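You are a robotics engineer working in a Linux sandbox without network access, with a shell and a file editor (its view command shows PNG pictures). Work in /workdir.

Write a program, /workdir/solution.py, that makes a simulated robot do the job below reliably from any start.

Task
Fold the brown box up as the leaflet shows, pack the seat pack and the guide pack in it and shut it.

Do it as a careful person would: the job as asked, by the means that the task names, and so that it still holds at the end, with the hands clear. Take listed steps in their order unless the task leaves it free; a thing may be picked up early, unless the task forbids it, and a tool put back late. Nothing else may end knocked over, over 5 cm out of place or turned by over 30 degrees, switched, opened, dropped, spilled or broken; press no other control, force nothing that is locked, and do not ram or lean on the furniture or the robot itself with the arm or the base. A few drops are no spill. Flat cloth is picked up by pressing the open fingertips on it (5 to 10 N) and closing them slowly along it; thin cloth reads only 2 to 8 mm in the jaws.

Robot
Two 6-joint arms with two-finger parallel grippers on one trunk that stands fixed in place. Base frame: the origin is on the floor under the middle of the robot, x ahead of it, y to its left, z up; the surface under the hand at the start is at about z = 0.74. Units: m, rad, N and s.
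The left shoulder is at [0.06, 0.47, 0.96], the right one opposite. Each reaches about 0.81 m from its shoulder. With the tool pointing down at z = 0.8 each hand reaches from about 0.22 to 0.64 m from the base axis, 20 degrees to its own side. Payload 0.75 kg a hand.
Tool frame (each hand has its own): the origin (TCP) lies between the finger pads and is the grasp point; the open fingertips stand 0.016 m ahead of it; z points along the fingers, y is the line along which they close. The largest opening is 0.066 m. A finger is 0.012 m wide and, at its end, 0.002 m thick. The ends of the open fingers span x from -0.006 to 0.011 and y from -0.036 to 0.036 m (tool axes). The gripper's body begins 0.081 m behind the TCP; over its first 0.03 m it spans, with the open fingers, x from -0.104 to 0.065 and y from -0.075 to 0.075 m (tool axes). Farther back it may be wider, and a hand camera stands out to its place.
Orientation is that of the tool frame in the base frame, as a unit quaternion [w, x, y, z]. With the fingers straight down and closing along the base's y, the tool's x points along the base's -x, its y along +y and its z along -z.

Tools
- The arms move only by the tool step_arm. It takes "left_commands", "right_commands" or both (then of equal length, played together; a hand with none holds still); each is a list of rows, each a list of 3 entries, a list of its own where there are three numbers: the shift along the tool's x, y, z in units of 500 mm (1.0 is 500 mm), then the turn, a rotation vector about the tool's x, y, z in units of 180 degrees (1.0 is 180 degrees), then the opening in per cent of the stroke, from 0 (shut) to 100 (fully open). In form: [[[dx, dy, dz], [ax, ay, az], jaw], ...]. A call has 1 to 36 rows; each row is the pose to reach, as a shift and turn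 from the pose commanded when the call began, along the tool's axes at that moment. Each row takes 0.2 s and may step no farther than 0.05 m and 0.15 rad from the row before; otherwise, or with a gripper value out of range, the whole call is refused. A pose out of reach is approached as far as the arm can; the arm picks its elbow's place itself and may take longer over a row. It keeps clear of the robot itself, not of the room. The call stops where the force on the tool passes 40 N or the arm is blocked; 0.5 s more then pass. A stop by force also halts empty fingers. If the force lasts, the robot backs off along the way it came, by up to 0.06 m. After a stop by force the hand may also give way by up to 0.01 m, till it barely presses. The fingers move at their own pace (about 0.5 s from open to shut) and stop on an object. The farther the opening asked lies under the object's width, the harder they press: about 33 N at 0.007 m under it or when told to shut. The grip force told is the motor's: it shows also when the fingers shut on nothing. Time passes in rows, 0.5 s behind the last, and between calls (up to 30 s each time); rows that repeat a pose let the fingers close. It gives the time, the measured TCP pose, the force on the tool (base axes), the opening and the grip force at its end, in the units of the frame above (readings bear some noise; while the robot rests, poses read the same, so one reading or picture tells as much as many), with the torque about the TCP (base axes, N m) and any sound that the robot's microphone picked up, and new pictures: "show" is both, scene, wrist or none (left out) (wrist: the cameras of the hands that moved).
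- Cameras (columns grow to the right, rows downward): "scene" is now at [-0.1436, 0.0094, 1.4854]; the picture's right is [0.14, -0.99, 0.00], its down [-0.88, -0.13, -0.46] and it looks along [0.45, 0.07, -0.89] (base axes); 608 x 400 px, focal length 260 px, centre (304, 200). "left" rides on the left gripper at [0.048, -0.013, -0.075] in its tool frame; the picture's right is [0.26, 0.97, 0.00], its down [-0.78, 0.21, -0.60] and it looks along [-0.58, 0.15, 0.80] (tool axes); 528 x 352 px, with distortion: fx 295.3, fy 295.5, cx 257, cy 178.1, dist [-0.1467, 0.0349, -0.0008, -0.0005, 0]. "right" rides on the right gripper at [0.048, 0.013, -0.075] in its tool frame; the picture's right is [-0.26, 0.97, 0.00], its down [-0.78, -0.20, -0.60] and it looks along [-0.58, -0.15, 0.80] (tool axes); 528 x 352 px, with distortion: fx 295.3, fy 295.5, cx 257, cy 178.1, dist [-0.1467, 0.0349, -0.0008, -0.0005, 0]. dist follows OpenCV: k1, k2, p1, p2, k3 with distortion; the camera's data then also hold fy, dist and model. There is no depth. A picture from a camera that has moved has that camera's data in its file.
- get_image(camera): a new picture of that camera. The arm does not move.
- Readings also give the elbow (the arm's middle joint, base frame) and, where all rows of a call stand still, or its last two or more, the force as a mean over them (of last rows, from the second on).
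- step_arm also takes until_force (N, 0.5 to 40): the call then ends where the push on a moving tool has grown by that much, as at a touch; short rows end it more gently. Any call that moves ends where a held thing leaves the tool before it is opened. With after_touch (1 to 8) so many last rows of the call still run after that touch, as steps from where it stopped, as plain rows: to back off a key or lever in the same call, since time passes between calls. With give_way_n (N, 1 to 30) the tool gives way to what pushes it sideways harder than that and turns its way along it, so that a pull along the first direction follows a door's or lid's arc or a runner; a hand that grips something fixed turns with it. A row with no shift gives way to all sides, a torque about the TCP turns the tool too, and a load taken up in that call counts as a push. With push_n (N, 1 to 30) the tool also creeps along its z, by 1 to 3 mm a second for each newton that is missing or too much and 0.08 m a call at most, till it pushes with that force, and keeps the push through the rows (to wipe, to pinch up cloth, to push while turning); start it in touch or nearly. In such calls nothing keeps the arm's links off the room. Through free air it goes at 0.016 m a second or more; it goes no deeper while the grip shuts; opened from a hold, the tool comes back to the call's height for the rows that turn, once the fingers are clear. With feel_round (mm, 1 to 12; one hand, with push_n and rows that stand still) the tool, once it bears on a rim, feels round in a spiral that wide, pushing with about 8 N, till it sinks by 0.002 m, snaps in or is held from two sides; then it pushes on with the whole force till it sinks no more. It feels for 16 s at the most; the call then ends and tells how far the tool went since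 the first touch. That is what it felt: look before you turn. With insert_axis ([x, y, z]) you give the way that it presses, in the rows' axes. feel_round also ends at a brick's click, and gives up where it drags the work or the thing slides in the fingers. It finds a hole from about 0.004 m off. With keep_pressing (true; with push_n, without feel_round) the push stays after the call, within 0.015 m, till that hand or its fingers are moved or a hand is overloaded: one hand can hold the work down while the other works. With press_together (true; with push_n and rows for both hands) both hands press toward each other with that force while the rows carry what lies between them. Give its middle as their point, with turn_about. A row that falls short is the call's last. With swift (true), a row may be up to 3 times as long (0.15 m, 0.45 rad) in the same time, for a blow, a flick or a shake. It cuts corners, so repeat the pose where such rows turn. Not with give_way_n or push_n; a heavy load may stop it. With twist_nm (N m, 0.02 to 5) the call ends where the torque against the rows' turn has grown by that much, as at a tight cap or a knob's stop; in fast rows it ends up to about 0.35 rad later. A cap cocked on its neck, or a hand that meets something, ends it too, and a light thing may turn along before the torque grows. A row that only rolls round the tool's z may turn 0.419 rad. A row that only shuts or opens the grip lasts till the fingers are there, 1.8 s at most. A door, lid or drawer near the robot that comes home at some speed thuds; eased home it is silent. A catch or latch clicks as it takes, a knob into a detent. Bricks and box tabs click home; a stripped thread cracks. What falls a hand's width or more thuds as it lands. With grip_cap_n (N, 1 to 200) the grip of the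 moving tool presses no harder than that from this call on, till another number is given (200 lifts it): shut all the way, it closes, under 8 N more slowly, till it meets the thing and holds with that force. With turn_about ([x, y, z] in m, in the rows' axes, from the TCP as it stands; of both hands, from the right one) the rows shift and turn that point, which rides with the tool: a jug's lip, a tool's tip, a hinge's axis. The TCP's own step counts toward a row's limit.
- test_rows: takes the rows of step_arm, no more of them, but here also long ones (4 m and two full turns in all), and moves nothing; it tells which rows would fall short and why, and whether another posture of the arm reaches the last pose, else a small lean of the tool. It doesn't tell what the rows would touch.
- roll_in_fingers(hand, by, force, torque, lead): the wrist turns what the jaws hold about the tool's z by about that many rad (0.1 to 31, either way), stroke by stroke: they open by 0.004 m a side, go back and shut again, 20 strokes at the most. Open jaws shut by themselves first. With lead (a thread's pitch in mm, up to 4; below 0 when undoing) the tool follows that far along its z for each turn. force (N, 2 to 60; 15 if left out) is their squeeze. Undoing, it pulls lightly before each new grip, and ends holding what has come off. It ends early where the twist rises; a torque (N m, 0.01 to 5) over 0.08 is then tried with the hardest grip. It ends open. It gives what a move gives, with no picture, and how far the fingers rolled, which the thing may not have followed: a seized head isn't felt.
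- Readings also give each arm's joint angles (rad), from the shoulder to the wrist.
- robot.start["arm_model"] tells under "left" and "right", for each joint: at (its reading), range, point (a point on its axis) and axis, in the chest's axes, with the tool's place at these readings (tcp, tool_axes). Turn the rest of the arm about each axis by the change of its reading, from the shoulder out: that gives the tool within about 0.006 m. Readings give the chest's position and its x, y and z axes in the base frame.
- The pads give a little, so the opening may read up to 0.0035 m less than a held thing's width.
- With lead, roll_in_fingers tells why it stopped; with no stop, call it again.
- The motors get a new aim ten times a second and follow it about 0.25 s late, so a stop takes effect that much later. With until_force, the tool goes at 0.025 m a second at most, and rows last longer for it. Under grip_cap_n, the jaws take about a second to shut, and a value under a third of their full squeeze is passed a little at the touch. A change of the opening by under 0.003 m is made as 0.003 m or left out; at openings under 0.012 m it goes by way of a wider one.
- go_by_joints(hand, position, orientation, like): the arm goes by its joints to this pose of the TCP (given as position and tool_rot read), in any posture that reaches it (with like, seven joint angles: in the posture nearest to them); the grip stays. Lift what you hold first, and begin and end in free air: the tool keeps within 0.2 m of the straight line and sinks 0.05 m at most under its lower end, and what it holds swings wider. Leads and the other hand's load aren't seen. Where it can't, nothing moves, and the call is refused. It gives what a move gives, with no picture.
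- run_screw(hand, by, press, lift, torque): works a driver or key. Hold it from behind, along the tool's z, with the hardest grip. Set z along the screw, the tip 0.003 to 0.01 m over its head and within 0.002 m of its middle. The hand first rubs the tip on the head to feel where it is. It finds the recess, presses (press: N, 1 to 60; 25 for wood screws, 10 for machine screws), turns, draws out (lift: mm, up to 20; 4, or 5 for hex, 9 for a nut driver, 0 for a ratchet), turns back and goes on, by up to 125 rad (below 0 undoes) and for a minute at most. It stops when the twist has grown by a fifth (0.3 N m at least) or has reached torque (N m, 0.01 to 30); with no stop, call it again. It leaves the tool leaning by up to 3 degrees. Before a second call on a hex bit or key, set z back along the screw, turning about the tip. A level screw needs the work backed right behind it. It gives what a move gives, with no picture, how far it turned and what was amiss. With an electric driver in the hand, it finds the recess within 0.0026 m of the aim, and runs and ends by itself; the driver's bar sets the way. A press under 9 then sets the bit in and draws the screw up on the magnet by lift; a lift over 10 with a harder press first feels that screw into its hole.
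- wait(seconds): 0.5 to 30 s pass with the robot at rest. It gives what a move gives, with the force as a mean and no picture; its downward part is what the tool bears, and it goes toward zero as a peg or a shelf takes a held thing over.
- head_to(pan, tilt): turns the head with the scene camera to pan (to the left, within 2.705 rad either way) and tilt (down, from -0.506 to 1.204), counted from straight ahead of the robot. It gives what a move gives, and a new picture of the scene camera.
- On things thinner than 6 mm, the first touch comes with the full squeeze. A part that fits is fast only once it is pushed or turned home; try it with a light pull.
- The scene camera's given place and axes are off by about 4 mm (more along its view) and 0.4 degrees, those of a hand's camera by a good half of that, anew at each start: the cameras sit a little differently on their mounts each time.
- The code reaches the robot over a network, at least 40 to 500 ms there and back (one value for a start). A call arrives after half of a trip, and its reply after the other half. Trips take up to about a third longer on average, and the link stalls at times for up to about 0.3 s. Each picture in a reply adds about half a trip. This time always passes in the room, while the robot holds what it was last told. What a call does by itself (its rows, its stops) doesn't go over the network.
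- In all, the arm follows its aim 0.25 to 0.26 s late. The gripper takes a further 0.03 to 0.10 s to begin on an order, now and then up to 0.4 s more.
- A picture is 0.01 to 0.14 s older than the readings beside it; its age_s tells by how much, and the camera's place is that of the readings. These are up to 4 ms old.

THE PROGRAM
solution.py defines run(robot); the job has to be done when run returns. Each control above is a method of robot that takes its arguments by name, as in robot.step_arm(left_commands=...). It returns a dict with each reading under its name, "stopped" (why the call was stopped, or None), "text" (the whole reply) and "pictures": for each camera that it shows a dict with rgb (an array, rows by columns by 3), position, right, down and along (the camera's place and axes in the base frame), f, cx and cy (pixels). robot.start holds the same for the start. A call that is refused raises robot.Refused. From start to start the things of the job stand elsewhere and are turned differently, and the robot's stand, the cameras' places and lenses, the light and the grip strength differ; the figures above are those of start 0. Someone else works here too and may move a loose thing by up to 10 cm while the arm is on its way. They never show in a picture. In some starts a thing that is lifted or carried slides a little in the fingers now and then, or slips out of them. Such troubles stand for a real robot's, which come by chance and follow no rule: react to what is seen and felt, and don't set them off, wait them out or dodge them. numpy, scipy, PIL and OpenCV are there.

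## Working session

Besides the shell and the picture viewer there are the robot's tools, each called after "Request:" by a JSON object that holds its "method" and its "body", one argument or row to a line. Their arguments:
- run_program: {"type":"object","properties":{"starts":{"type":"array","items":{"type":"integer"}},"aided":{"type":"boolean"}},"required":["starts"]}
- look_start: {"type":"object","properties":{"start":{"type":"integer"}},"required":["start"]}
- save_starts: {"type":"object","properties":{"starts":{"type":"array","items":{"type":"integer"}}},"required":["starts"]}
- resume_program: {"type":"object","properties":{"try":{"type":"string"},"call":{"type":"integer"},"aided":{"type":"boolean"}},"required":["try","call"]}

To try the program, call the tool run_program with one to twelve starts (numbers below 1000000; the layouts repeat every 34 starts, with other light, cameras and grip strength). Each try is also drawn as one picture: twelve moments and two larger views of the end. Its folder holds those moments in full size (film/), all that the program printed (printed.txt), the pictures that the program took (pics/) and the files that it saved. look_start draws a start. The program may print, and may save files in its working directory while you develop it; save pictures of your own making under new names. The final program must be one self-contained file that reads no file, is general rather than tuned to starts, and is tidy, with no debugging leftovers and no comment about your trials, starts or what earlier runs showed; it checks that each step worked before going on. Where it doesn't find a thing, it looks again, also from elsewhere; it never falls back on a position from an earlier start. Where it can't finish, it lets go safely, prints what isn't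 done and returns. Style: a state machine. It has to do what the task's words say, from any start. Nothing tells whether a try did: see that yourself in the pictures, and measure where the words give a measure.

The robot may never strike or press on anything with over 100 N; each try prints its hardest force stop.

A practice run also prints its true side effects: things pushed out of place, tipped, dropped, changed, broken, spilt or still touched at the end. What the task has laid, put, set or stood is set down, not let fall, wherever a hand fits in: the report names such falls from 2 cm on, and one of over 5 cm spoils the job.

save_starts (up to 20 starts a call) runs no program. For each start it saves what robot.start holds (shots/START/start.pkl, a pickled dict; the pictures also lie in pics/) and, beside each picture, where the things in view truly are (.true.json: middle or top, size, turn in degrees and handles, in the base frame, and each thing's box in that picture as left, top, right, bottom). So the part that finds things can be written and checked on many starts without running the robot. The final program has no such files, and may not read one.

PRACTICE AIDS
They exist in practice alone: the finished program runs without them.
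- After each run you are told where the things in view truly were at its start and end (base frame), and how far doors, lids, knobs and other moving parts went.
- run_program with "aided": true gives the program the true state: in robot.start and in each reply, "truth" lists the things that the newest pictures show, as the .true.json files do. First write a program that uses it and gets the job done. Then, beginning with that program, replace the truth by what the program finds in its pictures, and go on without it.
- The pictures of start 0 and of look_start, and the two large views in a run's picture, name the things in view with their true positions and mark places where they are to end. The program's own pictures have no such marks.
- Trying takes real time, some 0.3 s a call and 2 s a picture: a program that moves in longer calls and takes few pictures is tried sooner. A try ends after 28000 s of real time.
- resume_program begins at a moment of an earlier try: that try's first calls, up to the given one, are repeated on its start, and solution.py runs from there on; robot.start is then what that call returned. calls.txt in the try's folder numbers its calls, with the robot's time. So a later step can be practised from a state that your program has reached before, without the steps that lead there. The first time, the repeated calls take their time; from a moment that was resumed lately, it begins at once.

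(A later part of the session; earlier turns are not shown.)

Request:
{"method": "resume_program", "body": {
  "try": "038_start17",
  "call": 154,
  "aided": true
}}

```text
start 17: the program ran to its end; ended at 528 s after 18 calls; force stops 0; side effects: none; picture: runs/043_start17/film.png
truly, at the start (base frame, m): brown box middle [0.388, 0.015, 0.741], turned 175.0 degrees; seat pack middle [0.349, 0.347, 0.752], turned 72.0 degrees; brown box inside top [0.388, 0.013, 0.743], turned 175.0 degrees; guide pack middle [0.453, 0.274, 0.75], turned -45.0 degrees; brown box right side middle [0.285, 0.024, 0.741], turned to 0.0 degrees (shut 90.0, open 0.0); brown box right back ear middle [0.277, -0.068, 0.741], turned to 0.0 degrees (shut 90.0, open 0.0); brown box back wall middle [0.38, -0.078, 0.741], turned to -0.0 degrees (shut 90.0, open 0.0); brown box right front ear middle [0.293, 0.119, 0.741], turned to -0.0 degrees (shut 90.0, open 0.0); brown box right lid wing middle [0.279, -0.16, 0.741], turned to 0.0 degrees (shut 90.0, open 0.0); brown box front wall middle [0.396, 0.108, 0.741], turned to -0.0 degrees (shut 90.0, open 0.0); brown box lid middle [0.372, -0.166, 0.741], turned to 0.0 degrees (shut 90.0, open 0.0); brown box inner wall middle [0.4, 0.157, 0.741], turned to 0.0 degrees (shut 90.0, open 0.0); brown box wall top middle [0.398, 0.133, 0.741], turned to -0.0 degrees (shut 90.0, open 0.0); brown box left side middle [0.491, 0.006, 0.741], turned to 0.0 degrees (shut 90.0, open 0.0); brown box left back ear middle [0.482, -0.086, 0.741], turned to 0.0 degrees (shut 90.0, open 0.0); brown box left front ear middle [0.498, 0.101, 0.741], turned to -0.0 degrees (shut 90.0, open 0.0)
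truly, at the end (base frame, m): brown box middle [0.387, -0.054, 0.741], turned -179.0 degrees; seat pack middle [0.349, 0.347, 0.752], turned 72.0 degrees; brown box inside top [0.387, -0.055, 0.743], turned -179.0 degrees; guide pack middle [0.453, 0.274, 0.75], turned -45.0 degrees; brown box wall top middle [0.386, 0.015, 0.785], turned to 79.8 degrees (shut 90.0, open 0.0); brown box inner wall middle [0.386, 0.011, 0.765], turned to 99.1 degrees (shut 90.0, open 0.0); brown box front wall middle [0.385, 0.018, 0.763], turned to 89.4 degrees (shut 90.0, open 0.0); brown box right front ear middle [0.331, 0.014, 0.764], turned to 89.5 degrees (shut 90.0, open 0.0); brown box right side middle [0.305, -0.055, 0.763], turned to 88.7 degrees (shut 90.0, open 0.0); brown box left side middle [0.469, -0.052, 0.763], turned to 88.7 degrees (shut 90.0, open 0.0); brown box back wall middle [0.389, -0.147, 0.741], turned to 0.0 degrees (shut 90.0, open 0.0); brown box left back ear middle [0.446, -0.122, 0.763], turned to 87.1 degrees (shut 90.0, open 0.0); brown box right lid wing middle [0.298, -0.24, 0.742], turned to 0.1 degrees (shut 90.0, open 0.0); brown box lid middle [0.391, -0.235, 0.742], turned to 0.1 degrees (shut 90.0, open 0.0); brown box left lid wing middle [0.485, -0.235, 0.742], turned to 0.2 degrees (shut 90.0, open 0.0); brown box lid flap middle [0.393, -0.318, 0.742], turned to -0.3 degrees (shut 90.0, open 0.0)
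truly, parts that move: brown box right side turns from 90 (shut) to 0 (open) degrees: 0 at the start, 0 to 88.7 on the way, 88.7 at the end; brown box right back ear turns from 90 (shut) to 0 (open) degrees: 0 at the start, 0 to 88.4 on the way, 88.4 at the end; brown box back wall turns from 90 (shut) to 0 (open) degrees: -0 at the start, -0.5 to 0.1 on the way, 0 at the end; brown box right front ear turns from 90 (shut) to 0 (open) degrees: -0 at the start, -0 to 90.1 on the way, 89.5 at the end; brown box right lid wing turns from 90 (shut) to 0 (open) degrees: 0 at the start, 0 to 0.1 on the way, 0.1 at the end; brown box front wall turns from 90 (shut) to 0 (open) degrees: -0 at the start, -0 to 90.6 on the way, 89.4 at the end; brown box lid turns from 90 (shut) to 0 (open) degrees: 0 at the start, 0 to 0.1 on the way, 0.1 at the end; brown box inner wall turns from 90 (shut) to 0 (open) degrees: 0 at the start, 0 to 113.9 on the way, 99.1 at the end
```

```bash
cd /workdir; D=$(ls -dt runs/*/ | head -1); cat ${D}out.txt
```

```text
158 above  r[-71. 64.6 53.5] F[3 6 -6] |14| box 388 -51 0.9 tilt1 front 90 top 66 inner 114 side+ 88 fear+ 90 bear+ 87 side- 88 fear- 90 bear- 88
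160 press 0  l[1.4 67.2 25.9] F[0 0 -2] w8.5 g15 |3| r[-65.4 65.6 48.7] F[8 15 -12] |12| box 388 -51 0.9 tilt1 front 90 top 66 inner 114
161 press 4  l[1.8 67.2 25.9] F[0 0 -2] w8.5 g15 |4| r[-66.1 64. 47.1] F[-5 -11 9] |13| box 388 -51 1.1 tilt1 front 90 top 66 inner 114
162 press 8  l[1.8 67.2 25.9] F[0 0 -2] w8.5 g15 |2| r[-66. 63.3 46.9] F[0 1 -7] |9| box 388 -51 1.1 tilt1 front 90 top 66 inner 114
163 press 12  l[1.7 67.2 25.9] F[0 0 -3] w8.5 g15 |3| r[-66.1 63. 46.6] F[-4 -7 -3] |10| box 388 -51 1.1 tilt1 front 90 top 66 inner 114
164 press 16  l[1.8 67.4 25.5] F[0 0 -2] w8.6 g16 |2| r[-66.1 63.1 46.1] F[1 2 -14] |12| box 388 -51 1.5 front 90 top 66 inner 114
165 press 20  l[1.5 67.1 25.2] F[0 0 -2] w8.6 g16 |2| r[-66.7 62.1 45.8] F[1 3 -15] |17| box 388 -51 1.5 front 90 top 67 inner 113
166 cap 10  l[1.4 66.8 25.2] F[0 0 3] w9.0 g10 |21| r[-66.6 61. 44.9] F[1 3 -14] |17| box 388 -51 1.5 tilt1 front 90 top 75 inner 106
167 cap 6  l[1.7 66.4 25. ] F[0 1 2] w9.6 g8 |22| r[-66.3 61. 44.4] F[1 4 -13] |17| box 387 -52 1.3 front 91 top 80 inner 99 heard: click, click
168 cap 3  l[1.7 66.4 25.1] F[0 1 2] w9.8 g4 |16| r[-66.4 61. 44.4] F[1 4 -13] |19| box 387 -52 1.3 front 91 top 80 inner 99
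169 open  l[3.8 68.6 25.1] F[1 -1 -1] w19.8 g0 |11| r[-66.4 60.9 44.4] F[1 4 -14] |18| box 387 -52 1.3 front 91 top 80 inner 99
172 off  l[1.9 70.6 76.5] F[-1 2 8] |8| box 387 -54 1.1 front 89 top 80 inner 99
```

```bash
cd /workdir; ls; ls dev dev/x; wc -l dev/*.py; cat dev/mk.sh; cat dev/lib0.py
```

```text
__pycache__
dev
pics
runs
shots
solution.py
start0
dev:
cal17.pkl
calib.py
dry.py
exp.py
geo.py
half.npy
lagp.py
lib0.py
lib1.py
mk.sh
model.py
mont.py
ops.py
poses.npy
view.py
vis0.py
wr.py
x

dev/x:
e1.py
e10.py
e11.py
e12.py
e13.py
e14.py
e15.py
e16.py
e2.py
e3.py
e4.py
e5.py
e6.py
e7.py
e8.py
e9.py
   21 dev/calib.py
   74 dev/dry.py
   32 dev/exp.py
   32 dev/geo.py
   13 dev/lagp.py
   99 dev/lib0.py
  135 dev/lib1.py
   59 dev/model.py
   13 dev/mont.py
  137 dev/ops.py
   49 dev/view.py
  107 dev/vis0.py
   13 dev/wr.py
  784 total
#!/bin/bash
# mk.sh experiment.py start [run call]
cd /workdir; cat dev/lib0.py dev/lib1.py dev/model.py dev/exp.py dev/ops.py > solution.py
python3 - "$@" >> solution.py <<'PY'
import pickle,sys
a=sys.argv; c=pickle.load(open('dev/cal%s.pkl'%(a[2] if len(a)>2 else 17),'rb')); print('CAL=',{h:v.round(5).tolist() for h,v in c.items()})
st=None
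if len(a)>4:
    f=open('runs/%s/states.pkl'%a[3],'rb')
    while True:
        s=pickle.load(f)
        if s[0]==int(a[4]): st=pickle.dumps(s); break
print('STATE=',st)
PY
cat $1 >> solution.py; python3 -m py_compile solution.py && echo ok
import numpy as np, cv2, time, json, pickle, os
from scipy.spatial.transform import Rotation as Rot
def qR(q): return Rot.from_quat([q[1],q[2],q[3],q[0]]).as_matrix()
def Rq(R):
    q=Rot.from_matrix(R).as_quat(); return [float(q[3]),float(q[0]),float(q[1]),float(q[2])]
def unit(v):
    v=np.array(v,float); return v/np.linalg.norm(v)
def frame(z,x):
    z=unit(z); x=np.array(x,float); x=unit(x-z*(x@z)); return np.column_stack([x,np.cross(z,x),z])
CAM={'left':(np.array([0.048,-0.013,-0.075]),np.array([[0.26,0.97,0.0],[-0.78,0.21,-0.60],[-0.58,0.15,0.80]])),
     'right':(np.array([0.048,0.013,-0.075]),np.array([[-0.26,0.97,0.0],[-0.78,-0.20,-0.60],[-0.58,-0.15,0.80]]))}
def cam_pose(hand,pos,along,down):
    along=unit(along); down=np.array(down,float); down=unit(down-along*(down@along)); right=np.cross(down,along)
    W=np.array([right,down,along])
    R=W.T@CAM[hand][1]
    u,s,vt=np.linalg.svd(R); R=u@vt
    return np.array(pos)-R@CAM[hand][0],R
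HANDS=('left','right')
class Log:
    """wraps the robot: records calls and replies"""
    def __init__(s,robot):
        s.robot=robot; s.start=robot.start; s.Refused=robot.Refused; s.f=open('log.pkl','wb'); s.n=0; s.tag=''
        pickle.dump(('start',{},robot.start,''),s.f); s.f.flush()
    def __getattr__(s,name):
        fn=getattr(s.robot,name)
        def call(**k):
            r=fn(**k); s.n+=1
            pickle.dump((name,k,r,s.tag),s.f); s.f.flush()
            return r
        return call
class Bot:
    def __init__(s,robot):
        s.r=Log(robot); s.last=robot.start
        s.cmd={h:s.meas(h) for h in HANDS}; s.jaw={h:100. for h in HANDS}
    def meas(s,h): return np.array(s.last[h+'_position']),qR(s.last[h+'_tool_rot'])
    def go(s,h,p,R,**k):
        s.last=s.r.go_by_joints(hand=h,position=[float(v) for v in p],orientation=Rq(R),**k); s.cmd[h]=(np.array(p,float),R); return s.last
    def rows(s,paths,**k):
        """paths: hand -> list of (p,R,jaw), absolute, one per row"""
        n=max(len(v) for v in paths.values())
        for a in range(0,n,36):
            kw=dict(k); new={}
            for h,P in paths.items():
                P=(list(P)+[P[-1]]*(n-len(P)))[a:a+36]
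                p0,R0=s.cmd[h]
                kw[h+'_commands']=[[(R0.T@(p-p0)/0.5).tolist(),(Rot.from_matrix(R0.T@R).as_rotvec()/np.pi).tolist(),float(j)] for p,R,j in P]
                new[h]=P[-1]
            s.last=s.r.step_arm(**kw)
            for h,(p,R,j) in new.items(): s.cmd[h]=(np.array(p,float),R); s.jaw[h]=j
            if s.last['stopped']: print('STOP',s.last['stopped']); break
        return s.last
    def line(s,h,p,R=None,jaw=None,step=0.03,turn=0.12,start=None):
        p0,R0,j0=start or (*s.cmd[h],s.jaw[h])
        p=np.array(p,float); R=R0 if R is None else R; jaw=j0 if jaw is None else jaw
        rv=Rot.from_matrix(R0.T@R).as_rotvec()
        n=max(1,int(np.ceil(max(np.linalg.norm(p-p0)/step,np.linalg.norm(rv)/turn))))
        return [(p0+(p-p0)*i/n,R0@Rot.from_rotvec(rv*i/n).as_matrix(),j0+(jaw-j0)*i/n) for i in range(1,n+1)]
    def move(s,h,p,R=None,jaw=None,step=0.03,turn=0.12,**k):
        return s.rows({h:s.line(h,p,R,jaw,step,turn)},**k)
    def rep(s,h,tag=''):
        p,R=s.meas(h); pc,Rc=s.cmd[h]
        print(tag,h,'t',s.last['time_s'],'p',p.round(4),'meas-cmd mm',((p-pc)*1e3).round(1),'deg',np.degrees(Rot.from_matrix(R@Rc.T).as_rotvec()).round(1),'F',s.last[h+'_contact_force'],'M',s.last[h+'_moment'],'w',s.last[h+'_width'])
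def Rz(a): return Rot.from_euler('z',a,degrees=True).as_matrix()
def Rx(a): return Rot.from_euler('x',a,degrees=True).as_matrix()
def Ry(a): return Rot.from_euler('y',a,degrees=True).as_matrix()
DOWN=frame([0,0,-1],[-1,0,0])
np.set_printoptions(suppress=True,linewidth=200)
IDX=[0,1,3,4,5,6]
def wrap(a): return (a+np.pi)%(2*np.pi)-np.pi
class Kin:
    def __init__(s,start,h):
        m=start['arm_model'][h]; o=np.array(start['chest position']); A=np.array(start['chest axes']).T
        s.at=np.array(m['at'])[IDX]; s.lim=np.array(m['range'])[IDX]
        s.pt=np.array(m['point'])[IDX]@A.T+o; s.ax=np.array([unit(a) for a in np.array(m['axis'])[IDX]@A.T])
        s.tcp=A@m['tcp']+o; u,_,vt=np.linalg.svd(A@np.array(m['tool_axes']).T); s.R=u@vt
        p,R,J,P=s.fk(np.zeros(6)); A=J[3:].T; up=A[0]*np.sign(A[0][2])
        s.B=frame(up,np.cross(A[1],up)); s.sg=np.sign([A[0]@up,1,A[2]@A[1],A[3]@up,A[4]@A[1],A[5]@up])
        s.o=P[1]; s.hand=R.T@(p-P[4]); s.R0=s.B.T@R; e=s.B.T@(P[2]-P[1])
        s.l1=np.linalg.norm(e); s.bend=np.arctan2(e[0],e[2]); s.l2=np.linalg.norm(P[4]-P[2])
    def fk(s,q):
        R=np.eye(3); t=np.zeros(3); P=[];A=[]
        for j in range(6):
            p=R@s.pt[j]+t; a=R@s.ax[j]; P.append(p);A.append(a)
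            Rj=cv2.Rodrigues(a*(q[j]-s.at[j]))[0]; R=Rj@R; t=Rj@(t-p)+p
        p=R@s.tcp+t; P=np.array(P);A=np.array(A)
        return p,R@s.R,np.vstack([np.cross(A,p-P).T,A.T]),P
    def sols(s,p,R):
        w=s.B.T@(p-R@s.hand-s.o); r=np.hypot(w[0],w[1]); d=np.hypot(r,w[2]); miss=max(0,d-s.l1-s.l2); d-=miss
        a=np.arctan2(w[1],w[0]); t=np.arctan2(r,w[2])
        u=t-np.arccos(np.clip((s.l1**2+d*d-s.l2**2)/(2*s.l1*d),-1,1)); f=t+np.arccos(np.clip((s.l2**2+d*d-s.l1**2)/(2*s.l2*d),-1,1))
        M=cv2.Rodrigues(np.array([0,-f,0]))[0]@cv2.Rodrigues(np.array([0,0,-a]))[0]@s.B.T@R@s.R0.T
        b=np.arccos(np.clip(M[2,2],-1,1)); x=np.arctan2(M[1,2],M[0,2]); y=np.arctan2(M[2,1],-M[2,0])
        return [wrap(np.array([a,u-s.bend,f-u+s.bend,x+k,b*(-1 if k else 1),y+k]))*s.sg for k in (0,np.pi)],miss
    def ik(s,p,R,q):
        S,miss=s.sols(p,R); q=min(S,key=lambda c:np.abs(wrap(c-q)).sum()) if q is not None else min(S,key=lambda c:abs(c[3])+9*(abs(c[5])>3))
        return q,miss+0.2*np.maximum(np.maximum(s.lim[:,0]-q,q-s.lim[:,1]),0).sum()
def quiet():
    import sys
    sys.stdout.flush(); sys.stdout=open('out.txt','w',buffering=1)
```

```bash
cd /workdir; cat dev/lib1.py
```

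```text
import re
KP=np.array([135.,215.,220.,30.,68.,20.])
PRESS=np.array([1,.2,.5,1,1,1])
TIP=np.array([0.003,0,0.0172])
def rv(R): return cv2.Rodrigues(R)[0].ravel()
def ex(v): return cv2.Rodrigues(np.array(v,float))[0]
class Short(Exception): pass
def six(F): return np.r_[F,np.zeros(6-len(F))]
class Arm:
    def __init__(s,start,h):
        s.h=h; s.K=Kin(start,h); s.dq=np.zeros(6); s.read(start); s.cmd=(s.p,s.R); s.jaw=100.
        s.lo=np.radians([-.25,.0,-.2,-.3,-.3,-.4]); s.hi=np.radians([.25,.5,.8,.3,.35,.4]); s.side=np.zeros(6); s.goal=s.q; s.F=np.zeros(3)
    def read(s,r):
        h=s.h; s.p=np.array(r[h+'_position']); s.R=qR(r[h+'_tool_rot']); s.width=r[h+'_width']; s.grip=r[h+'_gripper_force']
        q=np.array(r[h+'_joint angles'])[IDX]; p,R,J,_=s.K.fk(q)
        W=np.r_[[1/1e-4]*3,[1/1.5e-3]*3]; A=np.vstack([J*W[:,None],np.eye(6)/1e-3])
        s.q=q+np.linalg.lstsq(A,np.r_[W*np.r_[s.p-p,rv(s.R@R.T)],np.zeros(6)],rcond=None)[0]
    def pose(s,q=None):
        """true pose, origin at the middle of the fingertips"""
        p,R,_,_=s.K.fk((s.q if q is None else q)+s.dq); return p+R@TIP,R
    def solve(s,p,R,q=None):
        q,e=s.K.ik(p-R@TIP,R,None if q is None else q+s.dq); return q-s.dq,e
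    def ease(s,p,R,far=1.12):
        """lean the hand toward its shoulder till the wrist is in easy reach"""
        for i in range(60):
            w=p-R@(TIP+s.K.hand)-s.K.o
            if s.solve(p,R)[0][1]<far and np.linalg.norm(w)<.58: break
            R=ex(unit(np.cross(R[:,2],w))*.015)@R
        return R
    def band(s,q):
        """middle and half width of the lag that friction and sag leave in each joint"""
        hi=s.hi.copy(); hi[1]+=0.077*(s.K.l1*np.sin(q[1]+s.K.bend)+s.K.l2*np.sin(q[1]+q[2])); return (s.lo+hi)/2,(hi-s.lo)/2
    def lag(s): return s.q-s.K.ik(*s.cmd,s.q)[0]
    def force(s):
        """force that the tip exerts, from the joint lag beyond mid-friction"""
        p,R,J,_=s.K.fk(s.q+s.dq); Jt=J[:3]+np.cross(J[3:].T,R@TIP).T
        mid,half=s.band(s.q); e=s.lag()-mid; w=1/(half*KP)
        return np.linalg.lstsq(Jt.T*w[:,None],-e*KP*w,rcond=None)[0]
class Rig:
    def __init__(s,robot):
        s.r=Log(robot); s.last=robot.start; s.arm={h:Arm(robot.start,h) for h in HANDS}; s.truth={}; s.heard=[]; s.take(robot.start)
    def take(s,r):
        s.heard+=[l for l in r.get('text','').split('\n') if re.search('sound|heard|click|microph|thud',l)]
        if 'left_position' in r:
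            s.last=r
            for a in s.arm.values(): a.read(r)
        s.truth={t['name'].replace('brown box ',''):t for t in r.get('truth',[])}
        return r
    def go(s,h,p,R,seed=None):
        a=s.arm[h]; q,e=a.solve(p,R,seed)
        if e>1e-3: raise Short('unreachable %s %.3f'%(h,e))
        pc,Rc,_,_=a.K.fk(q-a.band(q)[0]); like=np.insert(q,2,0.)
        for i in range(3):
            r=s.take(s.r.go_by_joints(hand=h,position=pc.tolist(),orientation=Rq(Rc),like=like.tolist()))
            if not r['stopped']: break
            print('go stopped',r['stopped'])
            if 'left the tool' not in r['stopped']: a.cmd=(a.p,a.R); a.goal=a.q; a.F=np.zeros(3); raise Short(r['stopped'])
        a.cmd=(pc,Rc); a.goal=q; a.side=np.zeros(6); a.F=np.zeros(3)
    def play(s,paths,learn=False,**k):
        """paths: hand -> list of (p,R,jaw,F): true tip pose, opening in per cent, force to exert"""
        n=max(len(v) for v in paths.values()); C={}
        for h,P in paths.items():
            a=s.arm[h]; q=a.q if learn or not a.F.any() else a.goal; out=[]; q0=a.q
            for p,R,jaw,F in list(P)+[P[-1]]*(n-len(P)):
                q2,e=a.solve(p,R,q)
                if e>1e-3: raise Short('unreachable %s %.3f q %s p %s row %d'%(h,e,q2.round(2),p.round(3),len(out)))
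                a.side=np.clip((q2-q)/np.radians(0.3),-1,1)*PRESS if F[2]<-7 else np.clip(a.side+(q2-q)/np.radians(0.12),-1,1); q=q2
                pt,Rt,J,_=a.K.fk(q+a.dq); Jt=J[:3]+np.cross(J[3:].T,Rt@TIP).T
                mid,half=a.band(q); qc=q-mid+a.side*half+np.vstack([Jt,J[3:]]).T@six(F)/KP
                out.append((*a.K.fk(qc)[:2],jaw))
            a.goal=q; a.F=six(F); C[h]=(out,q-q0)
        rows={h:[] for h in C}; prev={h:(*s.arm[h].cmd,s.arm[h].jaw) for h in C}
        for i in range(n):
            m=max(int(max(np.linalg.norm(C[h][0][i][0]-prev[h][0])/0.049,np.linalg.norm(rv(C[h][0][i][1]@prev[h][1].T))/0.148))+1 for h in C)
            for h in C:
                (p0,R0,j0),(p,R,j)=prev[h],C[h][0][i]
                rows[h]+=[(p0+(p-p0)*t/m,ex(rv(R@R0.T)*t/m)@R0,j) for t in range(1,m+1)]; prev[h]=(p,R,j)
        for o in HANDS:
            if o not in rows and s.arm[o].F.any(): rows[o]=[(*s.arm[o].cmd,s.arm[o].jaw)]*len(rows[h])
        i=0; again=0
        while i<len(rows[h]):
            kw=dict(k); n=min(36,len(rows[h])-i)
            for o in rows:
                a=s.arm[o]; p0,R0=a.cmd; P=rows[o][i:i+n]
                if o not in C and not again: continue
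                kw[o+'_commands']=[[(R0.T@(p-p0)/0.5).tolist(),(rv(R0.T@R)/np.pi).tolist(),float(j)] for p,R,j in P]
                a.cmd=P[-1][:2]; a.jaw=P[-1][2]
            r=s.take(s.r.step_arm(**kw)); i+=n
            if r['stopped'] or 'out of reach' in r['text']:
                for o in (HANDS if r['stopped'] else C): a=s.arm[o]; a.cmd=(a.p,a.R)
                m=re.search(r'in row (\d+).*left the tool',r['stopped'] or '')
                if m and again<4:
                    again+=1; i=max(i-n,i-n+int(m[1])-2); print('left',end=' ')
                    for o in rows: p,R,j=rows[o][i]; p0,R0=s.arm[o].cmd; rows[o].insert(i,((p+p0)/2,ex(rv(R@R0.T)/2)@R0,j))
                    continue
                for o in (HANDS if r['stopped'] else C): a=s.arm[o]; a.goal=a.q; a.F=np.zeros(6); a.side=np.zeros(6)
                raise Short(str(r['stopped'])+' '+' '.join(l for l in r['text'].split('\n') if 'out of reach' in l))
        if learn:
            for h in C:
                a=s.arm[h]; e=a.lag()
                for j in range(6):
                    if abs(C[h][1][j])>np.radians(.6) and abs(a.side[j])==1 and a.side[j]*C[h][1][j]>0 and (j not in(3,5) or abs(a.q[4])>.5):
                        b=a.lo if a.side[j]>0 else a.hi; mid,half=a.band(a.q); b[j]+=0.3*np.clip(e[j]-mid[j]+a.side[j]*half[j],-.005,.005)
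        return r
    def track(s,h,rows,off,chunk=3,gain=.7,lim=.02,**k):
        '''play the rows a few at a time; off, the lead over them, takes up what the tip lags'''
        for i in range(0,len(rows),chunk):
            P=rows[i:i+chunk]; s.play({h:[(p+off,R,j,F) for p,R,j,F in P]},**k)
            off+=gain*(P[-1][0]-s.arm[h].pose()[0]); off*=min(1,lim/(np.linalg.norm(off)+1e-9))
    def line(s,h,p,R=None,jaw=None,F=(0,0,0),step=0.02,turn=0.1,start=None,hold=0):
        a=s.arm[h]; p0,R0,j0,F0=start or (*a.pose(a.goal),a.jaw,a.F)
        p=np.array(p,float); R=R0 if R is None else R; jaw=j0 if jaw is None else jaw; F=six(F); F0=six(F0)
        w=rv(R@R0.T); n=max(1,int(np.ceil(max(np.linalg.norm(p-p0)/step,np.linalg.norm(w)/turn,np.linalg.norm(F-F0)/4))))
        return [(p0+(p-p0)*i/n,ex(w*i/n)@R0,jaw,F0+(F-F0)*i/n) for i in list(range(1,n+1))+[n]*hold]
    def move(s,h,p,R=None,jaw=None,F=(0,0,0),step=0.02,turn=0.1,learn=False,hold=0,**k):
        return s.play({h:s.line(h,p,R,jaw,F,step,turn,hold=hold)},learn=learn,**k)
    def swing(s,h,p,R,jaw=None,start=None):
        a=s.arm[h]; q0=a.solve(*start[:2])[0] if start else a.goal; q1,e=a.solve(p,R)
        if e>1e-3: raise Short('unreachable %s %.3f'%(h,e))
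        n=int(max(np.abs(q1-q0).max()/.12,np.linalg.norm(p-a.pose(q0)[0])/.035))+1
        return [(*a.pose(q0+(q1-q0)*i/n),a.jaw if jaw is None else jaw,np.zeros(3)) for i in range(1,n+1)]
    def travel(s,h,p,R,jaw=None,up=.83,out=.13,**k):
        """up, out to the hand's own side, turn there, and back in"""
        a=s.arm[h]; p0,R0=a.pose(a.goal); sg=1 if h=='left' else -1
        hi=lambda x:np.array([x[0],x[1],max(x[2],up)]); rows=s.line(h,hi(p0),R0)
        if np.abs(a.solve(p,R)[0]-a.goal)[3:].max()>.5:
            far=lambda x:np.array([x[0],sg*max(sg*x[1],out+.05),max(x[2],up+.04)])
            rows+=s.line(h,far(p0),R0,start=rows[-1],step=.035); rows+=s.swing(h,far(p),R,jaw,start=rows[-1])
        rows+=s.line(h,hi(p),R,jaw,start=rows[-1],step=.035); rows+=s.line(h,p,R,jaw,start=rows[-1])
        return s.play({h:rows},**k)
    def look(s,cam): return s.take(s.r.get_image(camera=cam))['pictures'][cam]
    def wait(s,t): s.take(s.r.wait(seconds=t))
def lean(az,tilt,roll):
    """fingers pointing down and by tilt toward azimuth az; roll: azimuth of the tool's -x when upright"""
    a=np.radians(az); return ex(np.radians(tilt)*np.array([np.sin(a),-np.cos(a),0]))@Rz(roll)@DOWN
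```

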